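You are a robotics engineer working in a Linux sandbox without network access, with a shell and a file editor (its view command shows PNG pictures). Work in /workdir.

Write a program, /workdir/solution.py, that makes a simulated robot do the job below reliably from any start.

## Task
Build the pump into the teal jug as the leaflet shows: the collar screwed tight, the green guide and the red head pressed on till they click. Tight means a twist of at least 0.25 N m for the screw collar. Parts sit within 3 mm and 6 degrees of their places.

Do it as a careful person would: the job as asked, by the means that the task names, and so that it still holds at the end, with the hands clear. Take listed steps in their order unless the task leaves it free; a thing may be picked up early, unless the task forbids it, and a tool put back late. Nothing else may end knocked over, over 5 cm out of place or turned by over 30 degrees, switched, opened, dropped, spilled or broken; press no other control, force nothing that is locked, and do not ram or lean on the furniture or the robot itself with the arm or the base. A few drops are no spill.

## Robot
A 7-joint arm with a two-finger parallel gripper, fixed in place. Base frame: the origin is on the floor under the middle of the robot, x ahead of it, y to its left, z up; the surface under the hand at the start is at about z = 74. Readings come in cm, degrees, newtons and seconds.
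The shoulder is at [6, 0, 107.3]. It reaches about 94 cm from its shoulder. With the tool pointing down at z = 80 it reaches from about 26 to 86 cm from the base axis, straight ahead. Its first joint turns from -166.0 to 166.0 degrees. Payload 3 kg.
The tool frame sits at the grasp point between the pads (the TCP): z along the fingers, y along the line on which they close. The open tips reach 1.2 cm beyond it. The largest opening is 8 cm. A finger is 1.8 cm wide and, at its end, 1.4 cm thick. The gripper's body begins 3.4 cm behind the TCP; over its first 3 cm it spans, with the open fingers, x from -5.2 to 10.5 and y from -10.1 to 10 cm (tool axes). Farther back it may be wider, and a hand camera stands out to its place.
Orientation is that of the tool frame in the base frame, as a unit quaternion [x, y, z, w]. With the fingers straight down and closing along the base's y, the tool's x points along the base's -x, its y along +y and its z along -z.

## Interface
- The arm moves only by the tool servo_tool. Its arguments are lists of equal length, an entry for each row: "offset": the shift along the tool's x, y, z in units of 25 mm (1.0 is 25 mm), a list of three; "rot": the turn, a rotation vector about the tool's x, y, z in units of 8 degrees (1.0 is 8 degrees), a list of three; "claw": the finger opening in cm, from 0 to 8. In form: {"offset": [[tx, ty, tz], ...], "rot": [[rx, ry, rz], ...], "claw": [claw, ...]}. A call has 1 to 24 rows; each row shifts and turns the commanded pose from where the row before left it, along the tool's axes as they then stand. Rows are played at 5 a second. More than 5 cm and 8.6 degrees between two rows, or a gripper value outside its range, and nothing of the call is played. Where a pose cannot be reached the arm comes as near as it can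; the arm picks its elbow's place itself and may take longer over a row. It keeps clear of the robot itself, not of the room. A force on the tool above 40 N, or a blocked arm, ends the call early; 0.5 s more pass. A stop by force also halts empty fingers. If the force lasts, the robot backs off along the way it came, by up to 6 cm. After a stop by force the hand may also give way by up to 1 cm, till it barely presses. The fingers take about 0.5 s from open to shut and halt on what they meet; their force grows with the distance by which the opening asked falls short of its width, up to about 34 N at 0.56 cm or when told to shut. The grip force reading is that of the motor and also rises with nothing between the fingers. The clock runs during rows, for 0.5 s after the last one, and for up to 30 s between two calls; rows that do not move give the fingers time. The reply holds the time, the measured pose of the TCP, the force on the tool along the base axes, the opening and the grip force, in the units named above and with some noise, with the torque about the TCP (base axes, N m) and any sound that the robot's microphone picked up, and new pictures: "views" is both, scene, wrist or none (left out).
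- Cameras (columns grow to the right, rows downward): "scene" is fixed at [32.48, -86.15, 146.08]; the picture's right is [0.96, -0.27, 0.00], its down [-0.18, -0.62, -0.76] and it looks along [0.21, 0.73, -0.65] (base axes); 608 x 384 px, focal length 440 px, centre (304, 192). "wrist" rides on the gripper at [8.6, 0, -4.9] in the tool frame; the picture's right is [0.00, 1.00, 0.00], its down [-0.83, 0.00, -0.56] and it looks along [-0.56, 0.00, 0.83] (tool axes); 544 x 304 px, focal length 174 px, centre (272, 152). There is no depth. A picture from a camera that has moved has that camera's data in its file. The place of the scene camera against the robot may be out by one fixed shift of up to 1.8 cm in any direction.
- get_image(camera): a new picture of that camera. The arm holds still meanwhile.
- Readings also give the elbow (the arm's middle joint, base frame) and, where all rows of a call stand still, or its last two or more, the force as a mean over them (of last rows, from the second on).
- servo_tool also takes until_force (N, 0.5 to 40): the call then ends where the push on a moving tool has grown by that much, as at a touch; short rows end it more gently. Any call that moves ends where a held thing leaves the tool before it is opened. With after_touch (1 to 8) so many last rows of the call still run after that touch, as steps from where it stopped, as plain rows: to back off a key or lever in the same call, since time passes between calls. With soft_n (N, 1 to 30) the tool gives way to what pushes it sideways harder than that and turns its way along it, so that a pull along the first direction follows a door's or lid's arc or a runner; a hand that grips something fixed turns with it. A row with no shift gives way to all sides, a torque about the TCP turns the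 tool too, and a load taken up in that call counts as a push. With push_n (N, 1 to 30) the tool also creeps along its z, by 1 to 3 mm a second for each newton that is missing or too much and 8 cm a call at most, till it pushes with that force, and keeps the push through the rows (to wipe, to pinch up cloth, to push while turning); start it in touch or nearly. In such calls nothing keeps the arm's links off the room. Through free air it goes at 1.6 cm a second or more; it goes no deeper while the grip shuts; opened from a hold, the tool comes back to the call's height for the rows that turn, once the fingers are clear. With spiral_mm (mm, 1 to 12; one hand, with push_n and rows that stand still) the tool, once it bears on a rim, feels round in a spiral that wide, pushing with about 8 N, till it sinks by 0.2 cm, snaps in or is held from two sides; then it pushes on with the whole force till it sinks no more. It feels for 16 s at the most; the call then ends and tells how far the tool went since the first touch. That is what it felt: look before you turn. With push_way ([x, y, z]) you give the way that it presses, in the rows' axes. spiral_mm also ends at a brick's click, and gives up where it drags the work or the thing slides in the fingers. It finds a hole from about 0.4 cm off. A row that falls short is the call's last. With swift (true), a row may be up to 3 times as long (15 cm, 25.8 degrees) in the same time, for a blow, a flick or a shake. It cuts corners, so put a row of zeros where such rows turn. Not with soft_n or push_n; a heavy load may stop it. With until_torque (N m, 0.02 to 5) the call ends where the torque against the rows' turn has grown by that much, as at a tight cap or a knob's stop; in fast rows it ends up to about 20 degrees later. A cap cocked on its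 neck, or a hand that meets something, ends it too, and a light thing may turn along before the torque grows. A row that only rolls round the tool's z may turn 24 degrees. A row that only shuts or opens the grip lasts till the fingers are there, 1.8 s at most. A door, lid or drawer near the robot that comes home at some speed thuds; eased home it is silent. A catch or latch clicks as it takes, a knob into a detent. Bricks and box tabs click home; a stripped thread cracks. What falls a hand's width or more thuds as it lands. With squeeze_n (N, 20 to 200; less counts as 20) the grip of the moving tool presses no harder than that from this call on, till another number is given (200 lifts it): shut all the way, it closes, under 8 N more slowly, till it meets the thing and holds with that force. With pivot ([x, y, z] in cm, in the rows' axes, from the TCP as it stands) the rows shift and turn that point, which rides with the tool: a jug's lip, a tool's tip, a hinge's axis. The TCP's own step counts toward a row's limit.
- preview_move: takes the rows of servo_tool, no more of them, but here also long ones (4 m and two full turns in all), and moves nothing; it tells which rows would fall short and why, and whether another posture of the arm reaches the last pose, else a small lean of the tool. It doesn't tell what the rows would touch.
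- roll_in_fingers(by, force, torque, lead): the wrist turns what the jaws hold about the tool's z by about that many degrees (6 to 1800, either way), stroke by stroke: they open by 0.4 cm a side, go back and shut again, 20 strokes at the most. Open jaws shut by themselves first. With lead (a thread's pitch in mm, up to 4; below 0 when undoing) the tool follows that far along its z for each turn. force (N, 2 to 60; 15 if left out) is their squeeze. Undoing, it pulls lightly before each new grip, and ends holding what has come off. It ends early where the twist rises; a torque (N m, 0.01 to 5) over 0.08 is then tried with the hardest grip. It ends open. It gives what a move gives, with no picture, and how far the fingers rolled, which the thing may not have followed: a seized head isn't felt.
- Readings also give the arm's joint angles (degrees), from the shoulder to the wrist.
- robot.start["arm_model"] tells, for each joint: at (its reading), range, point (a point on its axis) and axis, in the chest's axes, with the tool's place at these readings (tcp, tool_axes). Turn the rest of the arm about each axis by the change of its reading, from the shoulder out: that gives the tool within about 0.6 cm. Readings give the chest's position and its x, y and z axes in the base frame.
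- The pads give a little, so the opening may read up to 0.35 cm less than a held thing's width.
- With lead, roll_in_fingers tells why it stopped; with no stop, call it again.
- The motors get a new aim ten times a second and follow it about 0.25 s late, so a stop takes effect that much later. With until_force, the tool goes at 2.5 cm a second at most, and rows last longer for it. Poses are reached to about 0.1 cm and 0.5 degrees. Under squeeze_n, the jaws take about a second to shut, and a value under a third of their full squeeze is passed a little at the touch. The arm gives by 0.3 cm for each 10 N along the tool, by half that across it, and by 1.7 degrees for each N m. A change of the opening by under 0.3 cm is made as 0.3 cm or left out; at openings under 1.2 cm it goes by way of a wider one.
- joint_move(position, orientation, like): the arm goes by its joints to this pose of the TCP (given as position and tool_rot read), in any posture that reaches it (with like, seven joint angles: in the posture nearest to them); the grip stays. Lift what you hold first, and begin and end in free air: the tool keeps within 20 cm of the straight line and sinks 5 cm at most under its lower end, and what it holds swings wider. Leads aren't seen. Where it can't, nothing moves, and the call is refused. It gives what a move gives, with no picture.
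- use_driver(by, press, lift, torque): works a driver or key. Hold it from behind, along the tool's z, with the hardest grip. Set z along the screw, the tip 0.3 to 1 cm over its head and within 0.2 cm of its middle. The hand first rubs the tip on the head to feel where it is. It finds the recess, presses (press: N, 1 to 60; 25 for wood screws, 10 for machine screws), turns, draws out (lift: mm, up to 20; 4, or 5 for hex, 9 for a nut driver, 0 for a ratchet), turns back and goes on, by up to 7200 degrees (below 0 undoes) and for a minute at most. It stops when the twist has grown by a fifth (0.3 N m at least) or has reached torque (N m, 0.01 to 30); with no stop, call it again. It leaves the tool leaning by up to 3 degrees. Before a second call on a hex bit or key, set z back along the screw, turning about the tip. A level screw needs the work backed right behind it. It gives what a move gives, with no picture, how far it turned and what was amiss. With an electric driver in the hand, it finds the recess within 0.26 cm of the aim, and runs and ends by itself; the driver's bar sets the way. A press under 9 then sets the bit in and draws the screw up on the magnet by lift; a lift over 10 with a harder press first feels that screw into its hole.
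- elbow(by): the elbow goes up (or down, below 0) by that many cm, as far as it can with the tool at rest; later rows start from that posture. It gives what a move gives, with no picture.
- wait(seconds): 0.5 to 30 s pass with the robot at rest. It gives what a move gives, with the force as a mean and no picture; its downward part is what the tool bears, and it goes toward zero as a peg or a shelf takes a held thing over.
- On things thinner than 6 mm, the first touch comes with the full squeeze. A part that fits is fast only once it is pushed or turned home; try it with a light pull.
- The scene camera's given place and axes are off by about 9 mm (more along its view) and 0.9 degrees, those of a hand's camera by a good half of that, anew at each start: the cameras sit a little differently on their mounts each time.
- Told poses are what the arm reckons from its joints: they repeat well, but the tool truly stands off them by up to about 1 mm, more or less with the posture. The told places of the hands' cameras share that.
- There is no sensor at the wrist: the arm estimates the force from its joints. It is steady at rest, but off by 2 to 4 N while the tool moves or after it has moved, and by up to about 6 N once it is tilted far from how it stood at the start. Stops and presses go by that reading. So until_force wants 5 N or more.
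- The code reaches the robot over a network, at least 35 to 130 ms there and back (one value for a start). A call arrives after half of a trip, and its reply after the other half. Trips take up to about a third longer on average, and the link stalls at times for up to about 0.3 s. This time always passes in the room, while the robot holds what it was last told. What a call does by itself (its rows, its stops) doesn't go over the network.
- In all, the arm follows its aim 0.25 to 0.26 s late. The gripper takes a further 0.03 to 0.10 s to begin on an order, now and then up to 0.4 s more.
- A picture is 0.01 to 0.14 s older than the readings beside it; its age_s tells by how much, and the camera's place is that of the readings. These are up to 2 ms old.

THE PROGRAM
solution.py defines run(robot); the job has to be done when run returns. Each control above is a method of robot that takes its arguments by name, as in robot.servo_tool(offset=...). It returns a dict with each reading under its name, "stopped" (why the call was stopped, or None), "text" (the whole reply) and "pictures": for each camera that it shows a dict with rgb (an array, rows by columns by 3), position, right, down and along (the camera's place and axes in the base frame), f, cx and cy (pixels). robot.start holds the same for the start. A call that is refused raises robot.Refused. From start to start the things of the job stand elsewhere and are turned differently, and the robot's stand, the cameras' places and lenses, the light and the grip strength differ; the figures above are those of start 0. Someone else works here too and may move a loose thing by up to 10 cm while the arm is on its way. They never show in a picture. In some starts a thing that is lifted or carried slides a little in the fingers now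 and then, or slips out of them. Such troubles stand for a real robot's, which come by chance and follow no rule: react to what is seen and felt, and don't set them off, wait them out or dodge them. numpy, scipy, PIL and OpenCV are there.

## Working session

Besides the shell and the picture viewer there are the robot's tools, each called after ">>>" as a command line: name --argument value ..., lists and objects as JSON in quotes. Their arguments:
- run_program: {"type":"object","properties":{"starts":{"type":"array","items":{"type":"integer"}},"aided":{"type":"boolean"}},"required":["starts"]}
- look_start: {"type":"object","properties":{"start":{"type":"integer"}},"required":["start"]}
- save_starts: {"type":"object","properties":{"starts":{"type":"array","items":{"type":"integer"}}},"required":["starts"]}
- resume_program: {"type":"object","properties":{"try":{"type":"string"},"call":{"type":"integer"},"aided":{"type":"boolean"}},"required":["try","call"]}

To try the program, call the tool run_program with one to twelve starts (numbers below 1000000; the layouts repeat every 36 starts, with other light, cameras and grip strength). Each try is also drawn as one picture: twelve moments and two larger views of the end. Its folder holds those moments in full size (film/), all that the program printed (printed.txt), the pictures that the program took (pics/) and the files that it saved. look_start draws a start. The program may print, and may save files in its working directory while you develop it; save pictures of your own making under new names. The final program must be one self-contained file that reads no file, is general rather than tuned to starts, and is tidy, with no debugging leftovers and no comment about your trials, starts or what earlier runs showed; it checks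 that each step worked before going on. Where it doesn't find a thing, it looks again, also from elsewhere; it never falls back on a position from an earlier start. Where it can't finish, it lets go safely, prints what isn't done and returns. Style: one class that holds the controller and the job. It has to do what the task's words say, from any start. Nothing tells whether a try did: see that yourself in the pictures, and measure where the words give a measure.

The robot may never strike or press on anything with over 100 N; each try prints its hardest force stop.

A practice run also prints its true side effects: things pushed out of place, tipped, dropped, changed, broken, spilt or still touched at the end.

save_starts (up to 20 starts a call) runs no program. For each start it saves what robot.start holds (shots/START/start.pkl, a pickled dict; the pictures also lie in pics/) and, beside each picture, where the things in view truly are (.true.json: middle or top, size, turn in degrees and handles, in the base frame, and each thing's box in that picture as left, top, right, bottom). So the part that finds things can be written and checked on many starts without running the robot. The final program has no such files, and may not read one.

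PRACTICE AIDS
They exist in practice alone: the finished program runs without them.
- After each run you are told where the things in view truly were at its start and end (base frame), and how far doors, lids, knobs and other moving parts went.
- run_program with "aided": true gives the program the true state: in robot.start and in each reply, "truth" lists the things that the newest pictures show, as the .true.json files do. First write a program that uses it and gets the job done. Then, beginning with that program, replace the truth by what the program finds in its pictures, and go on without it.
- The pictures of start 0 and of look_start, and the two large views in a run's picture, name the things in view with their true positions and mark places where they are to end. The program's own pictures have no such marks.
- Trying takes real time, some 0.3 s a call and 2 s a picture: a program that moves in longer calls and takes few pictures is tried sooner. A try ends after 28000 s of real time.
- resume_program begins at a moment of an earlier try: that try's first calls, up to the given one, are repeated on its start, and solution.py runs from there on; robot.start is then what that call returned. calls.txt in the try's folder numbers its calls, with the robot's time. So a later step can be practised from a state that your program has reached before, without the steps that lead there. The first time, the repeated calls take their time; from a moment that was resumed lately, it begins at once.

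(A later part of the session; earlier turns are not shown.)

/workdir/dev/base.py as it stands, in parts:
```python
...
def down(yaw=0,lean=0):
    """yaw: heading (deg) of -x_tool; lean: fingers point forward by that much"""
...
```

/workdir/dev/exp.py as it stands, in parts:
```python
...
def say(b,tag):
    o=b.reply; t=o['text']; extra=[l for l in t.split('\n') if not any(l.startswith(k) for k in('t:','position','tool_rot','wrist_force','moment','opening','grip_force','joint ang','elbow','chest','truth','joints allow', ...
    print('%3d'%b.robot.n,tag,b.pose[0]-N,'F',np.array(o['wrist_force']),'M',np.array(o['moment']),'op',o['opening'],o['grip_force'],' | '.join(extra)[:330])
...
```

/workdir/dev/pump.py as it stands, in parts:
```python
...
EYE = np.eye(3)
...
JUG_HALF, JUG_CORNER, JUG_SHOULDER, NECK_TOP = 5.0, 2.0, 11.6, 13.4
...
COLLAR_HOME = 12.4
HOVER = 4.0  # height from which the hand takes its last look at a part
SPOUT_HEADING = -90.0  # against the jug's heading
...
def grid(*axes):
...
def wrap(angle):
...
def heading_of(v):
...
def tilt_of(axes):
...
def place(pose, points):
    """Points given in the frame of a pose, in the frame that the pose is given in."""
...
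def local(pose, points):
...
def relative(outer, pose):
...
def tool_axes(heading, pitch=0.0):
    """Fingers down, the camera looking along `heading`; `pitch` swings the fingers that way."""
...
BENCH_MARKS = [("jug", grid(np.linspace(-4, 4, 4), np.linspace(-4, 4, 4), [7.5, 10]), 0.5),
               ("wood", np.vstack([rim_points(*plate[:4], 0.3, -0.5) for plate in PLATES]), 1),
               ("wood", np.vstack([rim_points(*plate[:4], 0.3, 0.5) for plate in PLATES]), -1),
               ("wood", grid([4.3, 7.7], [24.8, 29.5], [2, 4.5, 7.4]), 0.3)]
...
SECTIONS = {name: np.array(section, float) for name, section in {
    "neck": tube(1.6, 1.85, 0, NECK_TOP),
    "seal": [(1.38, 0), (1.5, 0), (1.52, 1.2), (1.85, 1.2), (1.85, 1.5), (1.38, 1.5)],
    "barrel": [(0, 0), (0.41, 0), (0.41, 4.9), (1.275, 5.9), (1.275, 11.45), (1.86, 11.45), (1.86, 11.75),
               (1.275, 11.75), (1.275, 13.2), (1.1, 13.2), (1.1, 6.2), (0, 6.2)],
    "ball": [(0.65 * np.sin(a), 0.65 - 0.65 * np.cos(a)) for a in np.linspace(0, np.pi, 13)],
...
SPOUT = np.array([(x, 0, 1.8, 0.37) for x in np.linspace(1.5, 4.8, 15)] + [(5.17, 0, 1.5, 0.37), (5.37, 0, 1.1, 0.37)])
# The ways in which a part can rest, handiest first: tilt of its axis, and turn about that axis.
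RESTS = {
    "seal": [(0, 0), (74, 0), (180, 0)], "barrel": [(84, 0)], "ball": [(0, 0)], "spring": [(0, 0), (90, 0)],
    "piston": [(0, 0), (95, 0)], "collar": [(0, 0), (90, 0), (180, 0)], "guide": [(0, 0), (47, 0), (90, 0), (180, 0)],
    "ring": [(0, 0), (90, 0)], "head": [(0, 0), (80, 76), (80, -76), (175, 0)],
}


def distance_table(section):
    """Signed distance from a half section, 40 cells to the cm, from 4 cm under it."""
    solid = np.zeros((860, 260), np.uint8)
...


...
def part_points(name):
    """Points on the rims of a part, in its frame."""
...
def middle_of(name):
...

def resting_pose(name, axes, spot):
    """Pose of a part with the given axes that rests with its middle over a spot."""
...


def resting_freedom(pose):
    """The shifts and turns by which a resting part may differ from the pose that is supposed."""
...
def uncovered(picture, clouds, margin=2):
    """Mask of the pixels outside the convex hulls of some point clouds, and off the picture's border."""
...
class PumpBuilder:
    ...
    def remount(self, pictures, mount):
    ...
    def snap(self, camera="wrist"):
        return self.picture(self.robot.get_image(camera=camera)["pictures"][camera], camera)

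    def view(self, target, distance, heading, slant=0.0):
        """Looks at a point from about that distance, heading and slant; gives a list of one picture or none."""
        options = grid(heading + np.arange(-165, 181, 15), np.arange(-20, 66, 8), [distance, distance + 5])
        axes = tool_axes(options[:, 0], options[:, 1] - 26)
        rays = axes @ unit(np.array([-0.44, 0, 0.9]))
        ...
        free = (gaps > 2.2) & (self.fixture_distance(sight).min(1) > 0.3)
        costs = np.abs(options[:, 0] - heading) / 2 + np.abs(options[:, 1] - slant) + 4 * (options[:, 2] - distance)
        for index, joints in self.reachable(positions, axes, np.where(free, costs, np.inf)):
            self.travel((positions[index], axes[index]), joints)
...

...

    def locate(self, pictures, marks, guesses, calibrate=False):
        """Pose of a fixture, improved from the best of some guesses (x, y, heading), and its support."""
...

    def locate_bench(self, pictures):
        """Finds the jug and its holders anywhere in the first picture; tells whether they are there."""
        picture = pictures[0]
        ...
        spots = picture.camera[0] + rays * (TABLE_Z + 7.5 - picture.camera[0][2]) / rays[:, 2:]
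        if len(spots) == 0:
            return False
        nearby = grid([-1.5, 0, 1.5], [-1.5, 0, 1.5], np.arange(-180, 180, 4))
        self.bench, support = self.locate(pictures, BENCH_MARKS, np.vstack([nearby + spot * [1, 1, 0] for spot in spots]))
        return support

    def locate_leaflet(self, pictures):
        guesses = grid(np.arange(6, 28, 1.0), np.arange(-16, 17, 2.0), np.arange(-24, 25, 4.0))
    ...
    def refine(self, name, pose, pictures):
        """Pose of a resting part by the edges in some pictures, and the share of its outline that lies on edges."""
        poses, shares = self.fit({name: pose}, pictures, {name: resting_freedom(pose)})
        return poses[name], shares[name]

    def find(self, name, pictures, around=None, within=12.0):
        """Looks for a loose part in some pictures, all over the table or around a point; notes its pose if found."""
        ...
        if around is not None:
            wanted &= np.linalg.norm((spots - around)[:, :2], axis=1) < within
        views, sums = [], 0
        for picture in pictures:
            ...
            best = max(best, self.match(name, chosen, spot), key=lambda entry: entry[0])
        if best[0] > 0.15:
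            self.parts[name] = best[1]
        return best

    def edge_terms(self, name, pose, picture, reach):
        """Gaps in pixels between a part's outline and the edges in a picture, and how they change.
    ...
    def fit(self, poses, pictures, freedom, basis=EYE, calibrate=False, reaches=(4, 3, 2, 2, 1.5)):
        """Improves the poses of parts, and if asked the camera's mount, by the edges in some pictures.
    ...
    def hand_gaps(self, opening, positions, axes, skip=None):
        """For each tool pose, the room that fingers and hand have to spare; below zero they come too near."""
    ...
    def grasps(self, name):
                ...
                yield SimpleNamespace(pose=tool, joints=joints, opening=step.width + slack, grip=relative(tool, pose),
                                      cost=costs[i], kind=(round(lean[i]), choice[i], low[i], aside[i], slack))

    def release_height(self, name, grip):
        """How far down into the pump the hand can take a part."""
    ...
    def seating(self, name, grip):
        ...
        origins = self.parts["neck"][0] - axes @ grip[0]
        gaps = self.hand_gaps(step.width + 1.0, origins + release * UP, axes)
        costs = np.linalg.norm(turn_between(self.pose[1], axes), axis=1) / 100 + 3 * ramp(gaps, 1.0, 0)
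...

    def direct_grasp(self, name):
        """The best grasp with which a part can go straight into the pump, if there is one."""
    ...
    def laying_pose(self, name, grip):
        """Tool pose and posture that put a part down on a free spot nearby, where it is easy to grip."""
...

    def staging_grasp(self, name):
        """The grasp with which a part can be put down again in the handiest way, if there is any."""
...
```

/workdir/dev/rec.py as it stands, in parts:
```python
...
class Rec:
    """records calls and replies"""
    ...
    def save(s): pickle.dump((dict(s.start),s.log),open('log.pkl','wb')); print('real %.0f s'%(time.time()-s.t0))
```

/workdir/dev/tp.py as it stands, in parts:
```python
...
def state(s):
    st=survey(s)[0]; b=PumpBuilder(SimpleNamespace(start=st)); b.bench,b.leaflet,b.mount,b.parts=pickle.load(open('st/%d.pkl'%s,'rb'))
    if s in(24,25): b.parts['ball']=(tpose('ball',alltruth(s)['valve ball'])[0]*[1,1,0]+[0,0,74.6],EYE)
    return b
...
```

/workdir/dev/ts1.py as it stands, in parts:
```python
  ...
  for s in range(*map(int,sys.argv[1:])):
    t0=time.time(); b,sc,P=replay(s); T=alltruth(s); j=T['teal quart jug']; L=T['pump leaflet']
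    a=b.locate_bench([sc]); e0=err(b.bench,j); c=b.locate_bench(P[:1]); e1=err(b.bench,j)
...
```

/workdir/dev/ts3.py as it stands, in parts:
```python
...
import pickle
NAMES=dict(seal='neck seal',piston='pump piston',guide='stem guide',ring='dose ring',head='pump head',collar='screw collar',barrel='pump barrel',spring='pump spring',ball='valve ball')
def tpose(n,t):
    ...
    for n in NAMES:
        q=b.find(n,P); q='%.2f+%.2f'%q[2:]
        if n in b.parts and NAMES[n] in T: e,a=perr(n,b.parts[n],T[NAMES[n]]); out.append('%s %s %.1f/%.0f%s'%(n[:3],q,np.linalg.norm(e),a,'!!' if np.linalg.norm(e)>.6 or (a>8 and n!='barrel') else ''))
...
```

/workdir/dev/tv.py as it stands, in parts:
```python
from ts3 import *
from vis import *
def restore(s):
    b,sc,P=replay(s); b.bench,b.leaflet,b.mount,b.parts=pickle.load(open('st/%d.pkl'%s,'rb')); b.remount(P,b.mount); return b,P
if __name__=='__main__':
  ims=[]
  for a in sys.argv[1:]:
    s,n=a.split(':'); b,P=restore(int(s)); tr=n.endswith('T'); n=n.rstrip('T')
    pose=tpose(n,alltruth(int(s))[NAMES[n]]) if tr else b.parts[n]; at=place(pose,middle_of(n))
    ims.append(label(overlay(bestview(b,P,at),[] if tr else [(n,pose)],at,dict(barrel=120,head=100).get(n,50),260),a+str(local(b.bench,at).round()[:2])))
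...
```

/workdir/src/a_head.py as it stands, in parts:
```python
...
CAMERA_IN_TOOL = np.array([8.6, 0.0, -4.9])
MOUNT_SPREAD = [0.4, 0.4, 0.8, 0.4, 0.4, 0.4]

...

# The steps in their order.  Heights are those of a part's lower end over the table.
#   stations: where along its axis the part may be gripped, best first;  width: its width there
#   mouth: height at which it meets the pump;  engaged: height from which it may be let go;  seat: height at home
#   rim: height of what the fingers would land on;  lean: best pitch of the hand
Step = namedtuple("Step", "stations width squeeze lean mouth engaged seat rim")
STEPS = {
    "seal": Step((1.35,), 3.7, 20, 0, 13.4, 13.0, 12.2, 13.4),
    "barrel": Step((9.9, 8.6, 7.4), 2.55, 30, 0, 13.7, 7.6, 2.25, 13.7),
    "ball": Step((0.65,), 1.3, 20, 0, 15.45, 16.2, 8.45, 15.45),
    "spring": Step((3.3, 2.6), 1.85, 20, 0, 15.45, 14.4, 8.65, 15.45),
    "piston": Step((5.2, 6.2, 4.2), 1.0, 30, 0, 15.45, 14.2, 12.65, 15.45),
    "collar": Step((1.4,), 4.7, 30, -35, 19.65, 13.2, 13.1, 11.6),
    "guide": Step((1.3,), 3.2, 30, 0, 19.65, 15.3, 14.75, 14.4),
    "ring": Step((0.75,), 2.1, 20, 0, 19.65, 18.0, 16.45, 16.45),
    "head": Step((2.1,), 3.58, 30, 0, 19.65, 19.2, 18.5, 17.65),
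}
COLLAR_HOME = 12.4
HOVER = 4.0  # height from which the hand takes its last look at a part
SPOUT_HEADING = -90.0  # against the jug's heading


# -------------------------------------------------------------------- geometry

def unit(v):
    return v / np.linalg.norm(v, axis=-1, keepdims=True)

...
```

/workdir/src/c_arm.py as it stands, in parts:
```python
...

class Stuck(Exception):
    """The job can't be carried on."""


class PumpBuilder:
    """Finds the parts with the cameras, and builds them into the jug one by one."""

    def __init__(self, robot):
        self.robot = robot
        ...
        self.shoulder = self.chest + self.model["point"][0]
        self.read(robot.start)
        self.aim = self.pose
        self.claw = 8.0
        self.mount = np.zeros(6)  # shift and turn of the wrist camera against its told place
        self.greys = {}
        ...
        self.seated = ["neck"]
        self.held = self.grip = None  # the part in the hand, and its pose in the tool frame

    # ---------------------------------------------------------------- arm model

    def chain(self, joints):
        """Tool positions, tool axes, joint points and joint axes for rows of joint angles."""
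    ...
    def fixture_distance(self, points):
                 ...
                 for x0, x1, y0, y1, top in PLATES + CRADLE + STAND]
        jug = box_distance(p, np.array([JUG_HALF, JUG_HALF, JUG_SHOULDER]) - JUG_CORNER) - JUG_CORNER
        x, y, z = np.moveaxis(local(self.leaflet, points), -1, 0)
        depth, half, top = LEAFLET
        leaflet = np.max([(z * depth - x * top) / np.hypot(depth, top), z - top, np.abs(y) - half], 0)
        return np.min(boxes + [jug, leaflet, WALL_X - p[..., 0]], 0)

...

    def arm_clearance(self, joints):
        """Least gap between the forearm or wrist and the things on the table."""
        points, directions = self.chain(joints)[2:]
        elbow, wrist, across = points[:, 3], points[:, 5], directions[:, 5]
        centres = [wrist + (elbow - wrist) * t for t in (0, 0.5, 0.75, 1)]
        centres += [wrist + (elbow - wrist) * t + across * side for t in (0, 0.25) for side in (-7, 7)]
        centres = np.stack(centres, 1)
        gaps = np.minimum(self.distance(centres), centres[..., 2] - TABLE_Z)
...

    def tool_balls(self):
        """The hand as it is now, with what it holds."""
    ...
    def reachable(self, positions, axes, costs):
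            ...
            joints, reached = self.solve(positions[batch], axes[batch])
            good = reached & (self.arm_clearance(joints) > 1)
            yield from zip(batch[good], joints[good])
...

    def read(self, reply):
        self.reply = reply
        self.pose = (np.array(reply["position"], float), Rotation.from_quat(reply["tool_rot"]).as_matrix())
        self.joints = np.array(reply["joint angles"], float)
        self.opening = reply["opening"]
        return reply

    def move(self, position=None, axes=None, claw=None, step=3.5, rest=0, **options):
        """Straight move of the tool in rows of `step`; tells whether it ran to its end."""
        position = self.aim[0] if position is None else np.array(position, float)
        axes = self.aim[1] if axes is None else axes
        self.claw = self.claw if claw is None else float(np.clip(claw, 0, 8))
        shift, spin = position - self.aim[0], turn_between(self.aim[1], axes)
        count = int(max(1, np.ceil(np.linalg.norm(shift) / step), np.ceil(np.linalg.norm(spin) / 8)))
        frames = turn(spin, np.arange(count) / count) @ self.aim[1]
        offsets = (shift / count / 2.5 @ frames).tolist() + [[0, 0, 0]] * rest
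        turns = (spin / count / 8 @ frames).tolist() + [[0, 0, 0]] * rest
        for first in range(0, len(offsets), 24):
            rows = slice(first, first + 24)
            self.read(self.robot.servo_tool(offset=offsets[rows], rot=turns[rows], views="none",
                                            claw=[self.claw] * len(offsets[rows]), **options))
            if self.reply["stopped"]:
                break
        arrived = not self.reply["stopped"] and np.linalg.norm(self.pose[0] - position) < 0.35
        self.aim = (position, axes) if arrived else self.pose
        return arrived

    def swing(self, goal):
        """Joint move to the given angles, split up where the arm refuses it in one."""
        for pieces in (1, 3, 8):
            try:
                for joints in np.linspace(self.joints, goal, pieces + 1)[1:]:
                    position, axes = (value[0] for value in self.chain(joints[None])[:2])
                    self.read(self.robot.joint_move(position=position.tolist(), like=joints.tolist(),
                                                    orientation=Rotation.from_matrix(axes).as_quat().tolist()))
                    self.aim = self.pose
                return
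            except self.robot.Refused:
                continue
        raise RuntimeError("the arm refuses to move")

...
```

```bash
cd /workdir && python - <<'E'
import re
p='src/c_arm.py'; s=open(p).read()
s=s.replace('''class Stuck(Exception):
    """The job can't be carried on."""

''','''class Stuck(Exception):
    """The job can't be carried on."""


class Mishap(Exception):
    """A step went wrong in a way that another try may mend."""

''')
s=s.replace('''        self.held = self.grip = None  # the part in the hand, and its pose in the tool frame
''','''        self.held = self.grip = None  # the part in the hand, and its pose in the tool frame
        self.held_width = 0.0
        self.clicked = False
        self.false_leads = []  # names and spots at which a closer look showed no such part
''')
s=s.replace('''        jug = box_distance(p, np.array([JUG_HALF, JUG_HALF, JUG_SHOULDER]) - JUG_CORNER) - JUG_CORNER
        x, y, z''','''        jug = box_distance(p, np.array([JUG_HALF, JUG_HALF, JUG_SHOULDER]) - JUG_CORNER) - JUG_CORNER
        bore = SECTIONS["neck"][:, 0].max() - np.hypot(p[..., 0], p[..., 1])
        x, y, z''')
s=s.replace('''return np.min(boxes + [jug, leaflet, WALL_X - p[..., 0]], 0)''','''return np.min(boxes + [np.maximum(jug, bore), leaflet, WALL_X - p[..., 0]], 0)''')
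a=s.index('    def arm_clearance'); b=s.index('    def tool_balls')
s=s[:a]+'''    def arm_clearance(self, joints):
        """Least gap between the forearm or wrist and the table or the things on it."""
        points, directions = self.chain(joints)[2:]
        centres = points[:, 5, None] + FOREARM[:, :2] @ directions[:, 4:6]
        return (np.minimum(self.distance(centres), centres[..., 2] - TABLE_Z) - FOREARM[:, 2]).min(1)

'''+s[b:]
s=s.replace("good = reached & (self.arm_clearance(joints) > 1)","good = reached & (self.arm_clearance(joints) > 0.8)")
a=s.index('    def read(')
s=s[:a]+'''    def read(self, reply):
        self.reply = reply
        self.pose = (np.array(reply["position"], float), Rotation.from_quat(reply["tool_rot"]).as_matrix())
        self.joints = np.array(reply["joint angles"], float)
        self.opening = reply["opening"]
        self.clicked |= "snap" in str(reply.get("heard"))

    def play(self, offsets, turns, **options):
        """Plays rows given in cm and degrees along the tool's axes; tells whether they ran to their end."""
        for first in range(0, len(offsets), 24):
            rows = slice(first, first + 24)
            self.read(self.robot.servo_tool(offset=(offsets[rows] / 2.5).tolist(), rot=(turns[rows] / 8).tolist(),
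                                            claw=[self.claw] * len(offsets[rows]), views="none", **options))
            if self.reply["stopped"]:
                break
        self.aim = self.pose
        return not self.reply["stopped"]

    def stay(self, rows, **options):
        """Rows that stand still."""
        return self.play(np.zeros((rows, 3)), np.zeros((rows, 3)), **options)

    def check_load(self):
        """Raises a mishap if the held part has left the fingers."""
        if self.held and (self.reply["stopped"] or self.opening < self.held_width - 0.3):
            self.stay(5)
            self.held_width = self.opening
            if self.opening < 0.4:
                name, (position, axes) = self.held, compose(self.pose, self.grip)
                self.held = None
                self.parts[name] = resting_pose(name, axes, self.ground(position))
                raise Mishap(f"the {name} slipped out of the fingers")

    def move(self, position=None, axes=None, claw=None, step=3.5, rest=0, **options):
        """Straight move of the tool in rows of `step`; tells whether it ran to its end."""
        position = self.aim[0] if position is None else position
        axes = self.aim[1] if axes is None else axes
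        self.claw = self.claw if claw is None else float(min(claw, 8))
        shift, spin = position - self.aim[0], turn_between(self.aim[1], axes)
        count = int(max(1, np.ceil(np.linalg.norm(shift) / step), np.ceil(np.linalg.norm(spin) / 8)))
        frames = turn(spin, np.arange(count) / count) @ self.aim[1]
        offsets, turns = (np.pad(change / count @ frames, ((0, rest), (0, 0))) for change in (shift, spin))
        arrived = self.play(offsets, turns, **options)
        if arrived:
            self.aim = (position, axes)
        self.check_load()
        return arrived

    def settle(self, pose):
        """Takes up what is left between the tool and a pose nearby in free air."""
        for _ in range(3):
            if np.linalg.norm(self.pose[0] - pose[0]) < 0.05 and np.linalg.norm(turn_between(self.pose[1], pose[1])) < 0.5:
                break
            self.aim = self.pose
            self.move(*pose, rest=1)
        self.aim = pose

    def push(self, force, rows=10, **options):
        """Presses straight down with a force and eases off again; gives the tool's pose under the load."""
        self.stay(rows, push_n=force, push_way=(-self.pose[1][2]).tolist(), **options)
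        loaded = self.pose
        self.move(loaded[0] + UP * max(0.0, self.reply["wrist_force"][2] - 3) / STIFFNESS, rest=1)
        self.aim = self.pose
        return loaded

    def swing(self, goal):
        """Joint move to the given angles, split up where the arm refuses it in one."""
        for pieces in (1, 3, 8):
            try:
                for joints in np.linspace(self.joints, goal, pieces + 1)[1:]:
                    position, axes = (value[0] for value in self.chain(joints[None])[:2])
                    self.read(self.robot.joint_move(position=position.tolist(), like=joints.tolist(),
                                                    orientation=Rotation.from_matrix(axes).as_quat().tolist()))
                    self.aim = self.pose
                    if self.reply["stopped"]:
                        self.check_load()
                        raise Mishap("the arm was stopped on its way")
                return self.check_load()
            except self.robot.Refused:
                continue
        raise Mishap("the arm refuses to move")

    def gaps(self, joints):
        """Least gap of the arm, the hand and its load from everything, for rows of joint angles."""
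        positions, axes = self.chain(joints)[:2]
        balls = self.tool_balls()
        return np.min([self.clearance(balls, positions, axes), self.height(balls, positions, axes),
                       self.arm_clearance(joints) + 0.5], 0)

    def above(self, pose, joints, z):
        """Position and posture at height z to which the tool can rise from a pose in a straight line, or None."""
        if z <= pose[0][2]:
            return pose[0], joints
        inward = unit((self.shoulder - pose[0]) * [1, 1, 0])
        for shift in (0, 1, 2, 4, 7, 12, 18, -3, -7):
            line = np.linspace(pose[0], np.append(pose[0][:2], z) + shift * inward, 9)
            postures, reached = self.solve(line, np.tile(pose[1], (9, 1, 1)), np.tile(joints, (9, 1)))
            if reached[1:].all():
                gaps = self.gaps(postures)
                if gaps.min() > min(gaps[0], 0.4) - 0.2:
                    return line[-1], postures[-1]
        return None

    def travel(self, pose, joints):
        """Brings the tool to a pose: straight up, over everything by the joints, and straight down."""
        for z in (0, 84, 90, 96, 102, 108, 116):
            leave, reach = self.above(self.pose, self.joints, z), self.above(pose, joints, z)
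            if leave and reach:
                count = int(np.abs(reach[1] - leave[1]).max() / 3) + 6
                if self.gaps(np.linspace(leave[1], reach[1], count)).min() > 1.8:
                    break
        else:
            raise Mishap("there is no free way for the arm")
        if z > self.pose[0][2] and not self.move(leave[0]):
            raise Mishap("the hand met something on its way up")
        self.swing(reach[1])
        if z > pose[0][2] and not self.move(*pose, step=2.5):
            raise Mishap("the hand met something on its way down")
'''
s=s.replace('''        self.read(robot.start)
        self.aim = self.pose
        self.claw = 8.0
''','''        self.clicked = False  # whether a snap was heard since the last part was taken up
        self.read(robot.start)
        self.aim = self.pose
        self.claw = 8.0
''').replace('''        self.held_width = 0.0
        self.clicked = False
''','''        self.held_width = 0.0
''')
open(p,'w').write(s)

p='src/a_head.py'; s=open(p).read()
s=s.replace('''MOUNT_SPREAD =''','''STIFFNESS = 22.0  # of the arm, in N per cm
# The forearm as balls: place along it and across it from the wrist, and radius.
FOREARM = np.array([(0, 0, 5.4), (0, 4, 5.4), (0, 7.5, 5.4), (-6, 8, 4.5), (-12, 7.5, 4.3), (-18, 5, 4.8),
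                    (-24, 1, 5.8), (-31, 0, 6)])
MOUNT_SPREAD =''')
a=s.index('# The steps in their order'); b=s.index('COLLAR_HOME')
s=s[:a]+'''# The steps in their order.  Heights are those of a part's lower end over the table.
#   stations: where along its axis the part may be gripped, best first;  width: its width there
#   lean: best pitch of the hand;  base: the part whose axis it has to meet
#   mouth: height at which it meets the pump;  engaged: height from which it may be let go;  seat: height at home
#   rim: height of what the fingers would land on;  push: force with which the hand brings it in
#   tips: opening of the fingertips that press it home, if it needs that
Step = namedtuple("Step", "stations width squeeze lean base mouth engaged seat rim push tips")
STEPS = {
    "seal": Step((1.35,), 3.7, 20, 0, "neck", 13.4, 13.15, 12.2, 13.4, 16, 1.9),
    "barrel": Step((9.9, 8.6, 7.4), 2.55, 30, 0, "seal", 13.7, 7.6, 2.25, 13.7, 12, 1.4),
    "ball": Step((0.65,), 1.3, 20, 0, "barrel", 15.45, 16.2, 8.45, 15.45, 8, None),
    "spring": Step((3.3, 2.6), 1.85, 20, 0, "barrel", 15.45, 14.4, 8.65, 15.45, 8, None),
    "piston": Step((5.2, 6.2, 4.2), 1.0, 30, 0, "barrel", 15.45, 14.2, 12.65, 15.45, 24, 0.0),
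    "collar": Step((1.4,), 4.7, 30, -35, "barrel", 19.65, 13.35, 13.0, 11.6, 8, None),
    "guide": Step((1.3,), 3.2, 30, 0, "piston", 19.65, 15.3, 14.75, 14.4, 14, 1.4),
    "ring": Step((0.75,), 2.1, 20, 0, "piston", 19.65, 18.0, 16.45, 16.45, 8, None),
    "head": Step((2.1,), 3.58, 30, 0, "piston", 19.65, 19.25, 18.5, 17.65, 24, 0.0),
}
'''+s[b:]
s=s.replace('''COLLAR_HOME = 12.4
''','''COLLAR_HOME = 12.4
COLLAR_GRIP = np.array([0.3, 0.0, 0.4])  # the point of the tool that lies on the collar's axis while it screws
TIGHT = 0.25  # N m
''')
s=s.replace('''SPOUT_HEADING = -90.0  # against the jug's heading
''','''SPOUT_HEADING = -90.0  # against the jug's heading
# Spots of the bench to look at, and from which heading: round the jug, and farther out.
NEAR_SPOTS = [(-16, -25, 0), (-14, 0, 0), (-16, 28, 0), (0, 36, 90), (12, 20, 180), (12, 0, 180), (6, -24, 180),
              (0, -12, 90)]
FAR_SPOTS = [(-4, -42, 0), (-26, -38, -90), (-28, -12, 0), (-28, 14, 0), (-22, 44, 90), (6, 46, 0), (0, 12, -90),
             (16, 34, -90), (16, -34, 90), (8, 0, 90)]
''')
open(p,'w').write(s)
E
cd dev; grep -n "directions\|FORE\|A=\|F=" armv.py | head
```

```text
4:    pos,ax,pts,dirs=[v[0] for v in b.chain(j[None])]; W,A,F=pts[5],dirs[5]*sg,dirs[4]
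```

```bash
cd /workdir && cat > src/f_job.py <<'E'

    # ---------------------------------------------------------------- looking round

    def tour(self, spots):
        """Pictures of spots of the bench from above."""
        ahead = heading_of(self.bench[1][:, 0])
        return [picture for x, y, heading in spots
                for picture in self.view(place(self.bench, [x, y, 0]), 25, ahead + heading, 5)]

    def close_ups(self, target, distance, slant):
        """Two pictures of a point from headings a quarter turn apart."""
        return [picture for apart in (0, 90)
                for picture in self.view(target, distance, heading_of(self.pose[1][:, 1]) - 90, slant, apart)]

    def find_bench(self):
        """Finds the jug, its holders and the leaflet: first with the scene camera, then from above."""
        for side in (0, 1, -1):
            if side:
                self.move(np.array([36, 25 * side, 116.0]))
            scene = self.snap("scene")
            if self.locate_bench([scene]) < 0.2:
                continue
            from_afar = self.bench
            self.leaflet = compose(self.bench, (np.array([8.0, 0, 0]), EYE))
            overview = self.view(place(self.bench, [-5, 8, 12]), 24, heading_of(self.bench[1][:, 0]), 20)
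            if overview and self.locate_bench(overview) > 0.4:
                scene.camera = compose(self.bench, relative(from_afar, scene.camera))
                self.locate_leaflet([scene] + overview)
                return overview
        raise Stuck("the jug is nowhere to be seen")

    def survey(self):
        """Finds the fixtures and the loose parts, and how the wrist camera sits on its mount."""
        pictures = self.find_bench() + self.tour(NEAR_SPOTS)
        guess = np.append(self.bench[0][:2], heading_of(self.bench[1][:, 0]))
        self.bench = self.locate(pictures, BENCH_MARKS, guess[None], calibrate=True)[0]
        self.locate_leaflet(pictures)
        self.parts["neck"] = self.bench
        self.calibrate(pictures)
        neck = self.bench[0] + NECK_TOP * UP
        self.pump_pictures = self.view(neck, 13, guess[2] + 180, 5) + self.close_ups(neck, 13, 50)
        self.calibrate(pictures + self.pump_pictures)
        for spots in ([], FAR_SPOTS):
            missing = [name for name in RESTS if name not in self.parts]
            pictures += self.tour(spots if missing else [])
            for name in missing:
                self.find(name, pictures)
        self.calibrate(pictures + self.pump_pictures)

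    def calibrate(self, pictures):
        """Fits the camera's mount together with the neck and the parts that have clear edges."""
        self.remount(pictures, self.mount)
        poses = {name: pose for name, pose in self.parts.items() if name not in ("ball", "spring")}
        freedom = {name: resting_freedom(pose) for name, pose in poses.items()}
        freedom["neck"] = [0.2, 0.2, 0.03, 0.001, 0.001, 0.001]
        self.parts.update(self.fit(poses, pictures, freedom, calibrate=True, reaches=(4, 3, 3, 2, 2, 1.5))[0])
        self.bench = self.parts["neck"]

    def spot_of(self, name):
        return place(self.parts[name], middle_of(name))

    def has_moved(self, name, pictures):
        """Whether some pictures show the place of a loose part without it."""
        pictures = [p for p in pictures if self.edge_terms(name, self.parts[name], p, 2)[2] > 15]
        if not pictures:
            return False
        pose, share = self.refine(name, self.parts[name], pictures)
        return share < 0.35 or np.linalg.norm(place(pose, middle_of(name)) - self.spot_of(name)) > 0.5

    def examine(self, name):
        """Measures a loose part from close by, after a search if it isn't where it was; gives the pictures."""
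        for spots in ([], NEAR_SPOTS, FAR_SPOTS, NEAR_SPOTS):
            overview = self.tour(spots)
            for _ in range(3):
                if name not in self.parts and not (overview and self.find(name, overview)):
                    break
                spot = self.spot_of(name)
                pictures = self.close_ups(spot, 17, 20)
                if not (pictures and self.find(name, pictures, spot)):
                    self.false_leads.append((name, spot))
                    del self.parts[name]
                elif np.linalg.norm(self.spot_of(name) - spot) < 3:
                    for other in set(self.parts) - {name, *self.seated}:
                        if np.linalg.norm(self.spot_of(other) - spot) < 20 and self.has_moved(other, pictures):
                            self.find(other, pictures, self.spot_of(other))
                    return pictures
        raise Stuck(f"the {name} is nowhere to be seen")

    # ---------------------------------------------------------------- handling

    def measure_grip(self, slides, freedom):
        """Measures how the held part sits in the fingers, down which it may have slid; gives the picture."""
        picture, pose = self.snap(), compose(self.pose, self.grip)
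        starts = [(pose[0] - slide * UP, pose[1]) for slide in slides]
        pose, share = self.track(self.held, starts, [picture], freedom, turn(UP, heading_of(self.pose[1][:, 1]) - 90))
        if share > 0.3:
            self.grip = relative(self.pose, pose)
        return picture

    def pick(self, name, planner):
        """Takes up a loose part with the grasp that a planner gives; False if it gives none."""
        for _ in range(4):
            pictures = self.examine(name)
            grasp, spot = planner(name), self.spot_of(name)
            if not grasp:
                return False
            self.move(claw=grasp.opening)
            hover, joints = self.above(grasp.pose, grasp.joints, grasp.pose[0][2] + HOVER) or (None, None)
            if hover is None:
                raise Mishap(f"there is no way down to the {name}")
            self.travel((hover, grasp.pose[1]), joints)
            self.move(hover, grasp.pose[1], rest=1)
            pictures.append(self.snap())
            if self.has_moved(name, pictures[-1:]):
                continue
            self.parts[name] = self.refine(name, self.parts[name], pictures)[0]
            position = grasp.pose[0] + (self.spot_of(name) - spot) * [1, 1, 0]
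            self.move(position, step=0.5, rest=1, until_force=10)
            if np.linalg.norm(self.pose[0] - position) < 0.3:
                self.move(claw=0, squeeze_n=STEPS[name].squeeze, rest=4)
                if -0.4 < self.opening - grasp.width < 0.2:
                    self.held, self.held_width, self.clicked = name, self.opening, False
                    self.grip = centred(name, relative(self.pose, self.parts.pop(name)), grasp.station)
                    self.measure_grip([0], [0.15, 0.02, 0.02, 0.2, 0.2, 3])
                    self.move(hover, step=1.5)
                    return True
            self.move(claw=grasp.opening, rest=2)
            self.move(hover, step=1.5)
        raise Mishap(f"the fingers don't get hold of the {name}")

    def let_go(self):
        """Takes the load off the hand, opens it and lifts it clear."""
        self.move(self.pose[0])
        name, self.held = self.held, None
        self.parts[name] = compose(self.pose, self.grip)
        self.move(claw=open_width(name), rest=3)
        self.move(self.aim[0] + HOVER * UP, step=1.5)

    def set_down(self):
        """Puts the held part on a free spot of the table."""
        name = self.held
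        pose, joints = self.laying_pose(name, self.grip)
        self.travel((pose[0] + 2 * UP, pose[1]), joints)
        self.move(*pose, step=0.3, until_force=8)
        self.let_go()
        self.parts[name] = resting_pose(name, self.parts[name][1], self.ground(self.spot_of(name)))

    def fetch(self, name):
        """Takes up a part so that it can go into the pump, putting it down elsewhere first if need be."""
        for _ in range(3):
            if self.pick(name, self.direct_grasp):
                return
            if not self.pick(name, self.staging_grasp):
                break
            self.set_down()
        raise Stuck(f"there is no way to grip the {name}")

    # ---------------------------------------------------------------- building

    def on_axis(self, base, height):
        """The point at a height over the table that lies under or over the top of a part of the pump."""
        return np.append(place(self.parts[base], 2 * middle_of(base))[:2], self.bench[0][2] + height)

    def holding(self, upright, spot):
        """The tool's pose that gives the held part those axes, with its lower end at a spot."""
        axes = upright @ self.grip[1].T
        return spot - axes @ self.grip[0], axes

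    def load_height(self):
        return compose(self.pose, self.grip)[0][2] - self.bench[0][2]

    def insert(self, name):
        """Carries the held part over the pump, lowers it in and lets go."""
        step, seating = STEPS[name], self.seating(name, self.grip)
        if not seating:
            raise Mishap(f"the {name} can't go in as it is held")
        upright, joints = seating
        self.travel(self.holding(upright, self.on_axis(step.base, step.mouth + 1.5)), joints)
        for _ in range(3):
            self.move(*self.holding(upright, self.on_axis(step.base, step.mouth + 1.5)), rest=1)
            picture = self.measure_grip([0, 0.3, 0.6, 1.0], [0.05, 0.02, 0.2, 0.2, 1.5, 1.5])
            picture.clear *= uncovered(picture, [place(compose(self.pose, self.grip), part_points(name))])
            self.follow(step.base, self.pump_pictures + [picture], [0.1, 0.1, 0.02, 0.3, 0.3, 0.01])
            release = self.release_height(name, self.grip)
            if release > step.engaged:
                break
            self.settle(self.holding(upright, self.on_axis(step.base, step.mouth + 0.8)))
            for base, height in ((step.base, step.mouth - 1.2), ("barrel" if name == "guide" else step.base, release)):
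                if not self.move(*self.holding(upright, self.on_axis(base, max(height, release))), step=0.25, rest=1,
                                 until_force=step.push):
                    break
            if self.load_height() > step.engaged + 0.1 and name not in ("barrel", "ball", "spring"):
                self.move(self.pose[0] + 0.1 * UP)
                self.push(max(step.push, 10), spiral_mm=3)
            if self.load_height() < step.engaged + 0.1:
                self.let_go()
                self.seated.append(name)
                return
            self.move(self.aim[0] + (step.mouth + 1.5 - self.load_height()) * UP, step=1)
        raise Mishap(f"the {name} doesn't go in")

    def press_home(self, name):
        """Presses a part down with the fingertips; tells whether it is at its seat."""
        step = STEPS[name]
        self.parts[name] = (self.on_axis("neck", step.seat), self.parts[name][1])
        home = self.on_axis("barrel" if name in ("piston", "guide") else step.base, step.seat + 2 * middle_of(name)[2] + 1.2)
        axes = tool_axes(np.arange(0, 360, 15), np.zeros(24))
        positions = np.tile(home + 4 * UP, (24, 1))
        self.move(claw=step.tips)
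        for index, joints in self.reachable(positions, axes, np.linalg.norm(turn_between(self.pose[1], axes), axis=1)):
            self.travel((positions[index], axes[index]), joints)
            self.move(home - 0.3 * UP, step=0.3, until_force=8)
            excess = self.push(30)[0][2] - home[2]
            self.move(positions[index], step=1.5)
            return excess < 0.25
        raise Mishap(f"the fingers can't get on top of the {name}")

    def stroke_range(self):
        """The widest run of headings, clockwise, over which the leaning hand can turn the collar."""
        headings = np.arange(360, -361, -5.0)
        axes = tool_axes(headings, 0 * headings + STEPS["collar"].lean)
        positions = self.on_axis("barrel", COLLAR_HOME + 1.55) - axes @ COLLAR_GRIP
        joints, good = self.solve(positions, axes)
        good &= (self.arm_clearance(joints) > 1.5) & (self.hand_gaps(6, positions, axes, skip="collar") > 0)
        joined = good[1:] & good[:-1] & (np.abs(np.diff(joints, axis=0)).max(1) < 12)
        runs = np.split(np.arange(len(headings)), np.flatnonzero(~joined) + 1)
        run = max(runs, key=len)[1:-1][:45]
        if len(run) < 8:
            raise Stuck("there is no room to turn the collar")
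        return headings[run[0]], 5.0 * (len(run) - 1), joints[run[0]]

    def orbit(self, angle, rate, **options):
        """Turns the hand about the collar's axis, clockwise for an angle below zero; gives the angle that it went."""
        count, before = int(np.ceil(abs(angle) / rate)), heading_of(self.pose[1][:, 1])
        self.play(np.zeros((count, 3)), np.tile(self.pose[1][2] * angle / count, (count, 1)),
                  pivot=COLLAR_GRIP.tolist(), **options)
        return angle / 2 + wrap(heading_of(self.pose[1][:, 1]) - before - angle / 2)

    def twist(self):
        """The mean torque about the vertical over a few readings."""
        readings = []
        for _ in range(5):
            self.read(self.robot.wait(seconds=0.5))
            readings.append(self.reply["moment"][2])
        return np.mean(readings)

    def screw_collar(self):
        """Turns the collar down stroke by stroke; tells whether it ends tight."""
        start, span, joints = self.stroke_range()
        axes = tool_axes(start, STEPS["collar"].lean)
        height = self.parts["collar"][0][2] - self.bench[0][2]
        self.move(claw=6)
        self.travel((self.on_axis("barrel", height + 1.55 + HOVER) - axes @ COLLAR_GRIP, axes), joints)
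        for _ in range(int(1800 / span) + 3):
            self.move(self.on_axis("barrel", height + 1.55) - axes @ COLLAR_GRIP, axes, step=1, rest=1)
            self.move(claw=0, squeeze_n=32, rest=4)
            if abs(self.opening - STEPS["collar"].width + 0.1) > 0.3:
                break
            left, twist = span, 0.0
            while left > 15 and twist < 1.4 * TIGHT:
                went = self.orbit(-min(left - 10, 70), 7, push_n=7, push_way=(-axes[2]).tolist(), until_torque=0.5)
                left -= max(-went, 3)
                height = place(self.pose, COLLAR_GRIP)[2] - self.bench[0][2] - 1.55
                if height < COLLAR_HOME + 0.25 and (self.reply["stopped"] or left <= 15):
                    self.orbit(-5, 1.5)
                    left, twist = left - 5, self.twist()
            self.move(claw=6, rest=3)
            height = max(height, COLLAR_HOME)
            self.parts["collar"] = (self.on_axis("barrel", height), EYE)
            if twist > 1.4 * TIGHT and twist - self.twist() > 1.4 * TIGHT:
                self.move(self.pose[0] + HOVER * UP)
                return True
            self.aim = self.pose
            self.move(self.on_axis("barrel", height + 1.65) - self.pose[1] @ COLLAR_GRIP)
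            self.orbit((start + 90 - heading_of(self.pose[1][:, 1]) + 20) % 360 - 20, 8)
        self.move(claw=6, rest=3)
        self.move(self.pose[0] + HOVER * UP)
        return False

    def follow(self, name, pictures, freedom):
        """Improves the pose of a part of the pump where some pictures show it clearly."""
        pose, share = self.track(name, [self.parts[name]], pictures, freedom)
        if share > 0.4:
            self.parts[name] = pose

    def inspect(self, name):
        """Measures the top of the pump; gives the height of a part over its seat, or None if it isn't there."""
        step = STEPS[name]
        seat = COLLAR_HOME if name == "collar" else step.seat
        home = self.on_axis("barrel" if name == "guide" else step.base, seat)
        axes = turn(UP, heading_of(self.parts["neck"][1][:, 0]) + SPOUT_HEADING)
        self.parts[name] = (home, axes)
        if name in ("ball", "spring"):
            pictures = self.view(self.on_axis("barrel", step.mouth), 13, heading_of(self.pose[1][:, 1]) - 90)
            shifts, freedom = [0 * UP], [0.2, 0.2, 0.02, 0.3, 0.3, 0.01]
        else:
            pictures = self.pump_pictures = self.close_ups(home + 1.8 * middle_of(name), 14, 40)
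            shifts = np.vstack([np.outer([0, 0.35, 0.7, 1.1, 1.6], UP), grid([-0.15, 0.15], [-0.15, 0.15], [0])])
            freedom = [0.2, 0.2, 0.2, 2, 2, 4]
        pose, share = self.track(name, [(home + shift, axes) for shift in shifts], pictures, freedom)
        if share < 0.35:
            del self.parts[name]
            return None
        self.parts[name] = pose
        for other in ("barrel", "piston"):
            if other in self.seated[:-1]:
                self.follow(other, self.pump_pictures, [0.15, 0.15, 0.02, 1.5, 1.5, 0.01])
        return self.spot_of(name)[2] - home[2] - middle_of(name)[2]

    def install(self, name):
        """One step of the leaflet, tried again where it doesn't work."""
        step = STEPS[name]
        for _ in range(5):
            try:
                if self.held:
                    self.set_down()
                if name not in self.seated:
                    self.fetch(name)
                    self.insert(name)
                done = self.screw_collar() if name == "collar" else step.tips is None or self.press_home(name)
                excess = self.inspect(name)
                if excess is None:
                    self.seated.remove(name)
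                    raise Mishap(f"the {name} isn't in the pump")
                if not done or excess > 0.25:
                    raise Mishap(f"the {name} isn't home")
                return
            except Mishap as mishap:
                print(f"{mishap}; trying again")
        raise Stuck(f"the {name} doesn't get into its place")

    def build(self):
        """The whole job."""
        done = []
        try:
            self.survey()
            for name in STEPS:
                self.install(name)
                done.append(name)
            print("the pump is built")
        except (Stuck, Mishap) as trouble:
            print(f"{trouble}; not done: {', '.join(name for name in STEPS if name not in done)}")


def run(robot):
    PumpBuilder(robot).build()
E
python - <<'E'
p='/workdir/src/d_see.py'; s=open(p).read()
s=s.replace('''    def view(self, target, distance, heading, slant=0.0):
        """Looks at a point from about that distance, heading and slant; gives a list of one picture or none."""
        options = grid(heading + np.arange(-165, 181, 15), np.arange(-20, 66, 8), [distance, distance + 5])
''','''    def view(self, target, distance, heading, slant=0.0, apart=0.0):
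        """Looks at a point from about that distance and slant, `apart` from a heading; gives one picture or none."""
        slants = np.arange(-24, 66, 8) + slant % 8
        options = grid(heading + np.arange(-165, 181, 15), slants, distance + np.array([0, 4, 9]))
''')
s=s.replace('''        costs = np.abs(options[:, 0] - heading) / 2 + np.abs(options[:, 1] - slant) + 4 * (options[:, 2] - distance)
''','''        costs = np.abs(np.abs(options[:, 0] - heading) - apart) / 2 + np.abs(options[:, 1] - slant)
        costs += 4 * (options[:, 2] - distance) + np.abs(wrap(options[:, 0] - heading_of(target - self.shoulder) - 45)) / 20
''')
s=s.replace('''        self.bench, support = self.locate(pictures, BENCH_MARKS, np.vstack([nearby + spot * [1, 1, 0] for spot in spots]))
        return support''','''        guesses = np.vstack([nearby + spot * [1, 1, 0] for spot in spots])
        self.bench, support = self.locate(pictures, BENCH_MARKS, guesses)
        return support''').replace('''tells whether they are there."""''','''gives the support for them."""''').replace('''        if len(spots) == 0:
            return False''','''        if len(spots) == 0:
            return 0''')
s=s.replace('''            wanted &= np.linalg.norm((spots - around)[:, :2], axis=1) < within
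''','''            wanted &= np.linalg.norm((spots - around)[:, :2], axis=1) < 13
        for lead, spot in self.false_leads:
            wanted &= (lead != name) | (np.linalg.norm((spots - spot)[:, :2], axis=1) > 1.5)
''').replace("def find(self, name, pictures, around=None, within=12.0):","def find(self, name, pictures, around=None):")
s=s.replace('''        if best[0] > 0.15:
            self.parts[name] = best[1]
        return best
''','''        self.last_find = best
        if best[0] > 0.6:
            self.parts[name] = best[1]
        return best[0] > 0.6
''')
s=s.replace('''    def edge_terms(''','''    def track(self, name, starts, pictures, freedom, basis=EYE):
        """The best fit of a part from several starting poses, the first being the likeliest, and its share."""
        fits = [self.fit({name: pose}, pictures, {name: freedom}, basis) for pose in starts]
        best = np.argmax([shares[name] + 0.05 * (index == 0) for index, (_, shares) in enumerate(fits)])
        return fits[best][0][name], fits[best][1][name]

    def edge_terms(''')
s=s.replace('''        poses, shares = self.fit({name: pose}, pictures, {name: resting_freedom(pose)})
        return poses[name], shares[name]
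''','''        return self.track(name, [pose], pictures, resting_freedom(pose))
''')
open(p,'w').write(s)
p='/workdir/src/b_parts.py'; s=open(p).read()
a=s.index('# The ways in which a part can rest'); b=s.index('def distance_table')
s=s[:a]+'''# The ways in which a part can rest, handiest first: tilt of its axis, and turn about that axis.
# The parts that are easiest to tell come first.
RESTS = {
    "seal": [(0, 0), (74, 0), (180, 0)], "piston": [(0, 0), (95, 0)], "guide": [(0, 0), (47, 0), (90, 0), (180, 0)],
    "ring": [(0, 0), (90, 0)], "head": [(0, 0), (80, 76), (80, -76), (175, 0)],
    "collar": [(0, 0), (90, 0), (180, 0)], "barrel": [(84, 0)], "spring": [(0, 0), (90, 0)], "ball": [(0, 0)],
}


'''+s[b:]
s=s.replace('''def resting_pose(''','''def open_width(name):
    """The opening of the fingers that lets all of a part through."""
    return 2 * SECTIONS[name][:, 0].max() + 0.8


def centred(name, grip, station):
    """The pose in the tool frame into which the closing jaws bring a part that they meet at a station of its axis."""
    position, axes = grip
    contact, axis = position + station * axes[:, 2], axes[:, 2]
    axes = Rotation.align_vectors([unit(axis * [1, 0, 1])], [axis])[0].as_matrix() @ axes
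    return contact * [1, 0, 1] - station * axes[:, 2], axes


def resting_pose(''').replace("def centred(name, grip, station):","def centred(grip, station):")
open(p,'w').write(s)
p='/workdir/src/f_job.py'; s=open(p).read()
s=s.replace("centred(name, relative(","centred(relative(")
open(p,'w').write(s)
p='/workdir/src/e_plan.py'; s=open(p).read()
s=s.replace('''cost=costs[i], kind=(''','''width=step.width, station=step.stations[int(choice[i])], cost=costs[i],
                                      kind=(''').replace("self.hand_gaps(step.width + 1.0, origins","self.hand_gaps(open_width(name), origins")
open(p,'w').write(s)
p='/workdir/src/c_arm.py'; s=open(p).read()
s=s.replace('''        self.held_width = 0.0
''','''        self.held_width = 0.0
        self.pump_pictures = []  # the latest close-ups of the top of the pump
''')
open(p,'w').write(s)
E
sh mk.sh; cat > dev/dbg.py <<'E'
"""dev wrapper: logs calls and prints diagnostics to trace.txt"""
import sys,time,pickle,traceback,io
from pump import *
import pump
from rec import Rec
np.set_printoptions(precision=2,suppress=True,linewidth=220)
NAMES=dict(seal='neck seal',piston='pump piston',guide='stem guide',ring='dose ring',head='pump head',collar='screw collar',barrel='pump barrel',spring='pump spring',ball='valve ball',neck='teal quart jug')
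class Dbg(PumpBuilder):
    def log(s,*a): s.out.write('%4d '%s.robot.n+' '.join(('%.2f'%x if isinstance(x,(float,np.floating)) else str(x)) for x in a)+'\n'); s.out.flush()
    def truth(s,name):
        for n,k,o in reversed(s.robot.log):
            if n=='get_image':
                for t in o.get('truth') or []:
                    if t['name']==NAMES[name]: return t
                return None
    def terr(s,name,pose):
        t=s.truth(name)
        if not t: return ''
        c=place(pose,middle_of(name)+([2.05,0,0] if name=='head' else [0,0,0]))
        if name=='neck': c=place(pose,[0,0,7])
        return 'err %s tilt %.1f/%s'%(c-t['centre'],tilt_of(pose[1]),t['tilt'])+(' yaw %.1f'%wrap(heading_of(pose[1][:,0])-t['yaw']-(90 if name=='neck' else 0)) if name in('head','neck') else '')
    def read(s,reply):
        super().read(reply)
        if hasattr(s,'out'):
            extra=[l for l in reply['text'].split('\n') if not any(l.startswith(k) for k in('t:','position','tool_rot','wrist_force','moment','opening','grip_force','joint ang','elbow','chest','truth','joints allow','mean force','stops so far'))]
            if extra: s.log('   |',' | '.join(extra)[:200],'z %.2f'%(s.pose[0][2]-74),'F',np.array(reply['wrist_force']))
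    def find(s,name,pictures,around=None):
        r=super().find(name,pictures,around); b=s.last_find
        s.log('find',name,len(pictures),r,'%.2f=%.2f+%.2f'%(b[0],b[2],b[3]),(local(s.bench,s.spot_of(name)),s.terr(name,s.parts[name])) if r else ''); return r
    def track(s,name,starts,pictures,freedom,basis=EYE):
        r=super().track(name,starts,pictures,freedom,basis); who=sys._getframe(1).f_code.co_name
        if who=='refine': who=sys._getframe(2).f_code.co_name
        if who!='match':
            d=place(r[0],middle_of(name))-place(starts[0],middle_of(name))
            s.log('  fit',who,name,len(pictures),'share',r[1],'d',d@basis,turn_between(starts[0][1],r[0][1])@basis,s.terr(name,r[0]))
        return r
    def snap(s,camera='wrist'):
        p=super().snap(camera); p.n=s.robot.n; return p
    def state(s): return {k:v for k,v in s.__dict__.items() if k not in('robot','out','states','reply','pump_pictures','last_find')}
def wrap_method(name,show=lambda s,r,*a:r):
    f=getattr(PumpBuilder,name)
    def g(s,*a,**k):
        t=time.process_time(); s.states.append((s.robot.n,name,pickle.dumps(s.state())))
        r=f(s,*a,**k); s.log(name,*[x for x in a if isinstance(x,(str,int,float))],'->',show(s,r,*a),'(%.1fs)'%(time.process_time()-t)); return r
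    setattr(Dbg,name,g)
gs=lambda s,r,*a: r and 'kind %s cost %.1f op %.1f h %.0f'%(np.array(r.kind),r.cost,r.opening,heading_of(r.pose[1][:,1])-90)
for n in 'install insert set_down screw_collar inspect press_home twist'.split(): wrap_method(n)
wrap_method('pick',lambda s,r,*a:(r,s.opening))
wrap_method('direct_grasp',gs); wrap_method('staging_grasp',gs)
wrap_method('locate_bench'); wrap_method('locate_leaflet'); wrap_method('stroke_range')
wrap_method('calibrate',lambda s,r,*a:'%s z %.2f %s'%(s.mount,s.bench[0][2],s.terr('neck',s.bench)))
wrap_method('push',lambda s,r,*a:'%s'%(r[0]-s.bench[0]))
wrap_method('let_go',lambda s,r,*a:'%s'%(s.parts[list(s.parts)[-1]][0]-s.bench[0]))
wrap_method('orbit',lambda s,r,*a:'%.0f %s M %s'%(r,place(s.pose,COLLAR_GRIP)-s.bench[0],s.reply['moment']))
def make(robot):
    r=Rec(robot); b=Dbg(r); b.out=open('trace.txt','w'); b.states=[]; return r,b
def finish(r,b):
    pickle.dump(b.states,open('states.pkl','wb')); r.save(); print('calls',r.n)
def run(robot):
    r,b=make(robot)
    try: b.build()
    except Exception: print(traceback.format_exc()[-700:])
    finish(r,b)
E
cat > solution.py <<'E'
import sys
sys.path.insert(0,'/workdir/dev')
from dbg import run
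E
cd dev && python -c "import dbg" && sed -i "s/q=b.find(n,P); q='%.2f+%.2f'%q\[2:\]/b.find(n,P); q='%.2f+%.2f'%b.last_find[2:]/" ts3.py && OMP_NUM_THREADS=1 python tp.py 3 6
```

```text
3 . . bal(20 c6.4 g0.0) . . . . . . 3s
4 . . . spr(-40 c4.2 g1.3) . . . NONE ring [14. -0.] . 4s
5 . . bal(-10 c4.8 g0.2) . . . . . hea(20 c4.0 g3.6) 3s
```

>>> run_program --starts '[9]' --aided true

```text
start 9: the program ran to its end; ended at 377 s after 267 calls; force stops 0; side effects: pp spring is still touched; picture: runs/031_start9/film.png
truly, at the start (base frame, cm): neck seal middle [73.4, -6.4, 74.7], turned 32.0 degrees; pump barrel middle [70.9, 11.7, 75.5], turned 141.0 degrees; valve ball middle [46.1, 7.5, 74.6], turned -170.0 degrees; pump spring middle [78.5, 35.1, 76.0], turned -149.0 degrees; pump piston middle [59.6, 33.8, 77.5], turned -113.0 degrees; dose ring middle [65.7, -15.6, 74.6], turned -68.0 degrees; screw collar middle [72.0, -19.8, 75.0], turned 158.0 degrees; stem guide middle [57.6, -15.5, 74.8], turned 15.0 degrees; pump head middle [51.5, 2.7, 75.2], turned 62.0 degrees; teal quart jug middle [61.8, 0.0, 81.0], turned -90.0 degrees
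truly, at the end (base frame, cm): neck seal middle [61.9, 0.0, 86.9], turned -57.0 degrees; pump barrel middle [61.9, 0.1, 82.8], turned 153.0 degrees; pump spring middle [61.7, 0.2, 93.0], turned 78.0 degrees; pump piston middle [59.6, 33.8, 77.5], turned -113.0 degrees; dose ring middle [65.7, -15.6, 74.6], turned -68.0 degrees; screw collar middle [72.0, -19.8, 75.0], turned 158.0 degrees; stem guide middle [57.6, -15.5, 74.8], turned 15.0 degrees; pump head middle [51.5, 2.7, 75.2], turned 62.0 degrees; teal quart jug middle [61.8, 0.0, 81.0], turned -90.0 degrees; pump leaflet middle [93.1, 5.6, 87.3], turned -78.0 degrees
the spring doesn't go in; trying again
the spring slipped out of the fingers; trying again
  REFUSED joint_move it found no way there; nothing moved
the spring doesn't go in; trying again
there is no free way for the arm; trying again
there is no free way for the arm; trying again
the spring doesn't get into its place; not done: spring, piston, collar, guide, ring, head
real 488 s
calls 267
```

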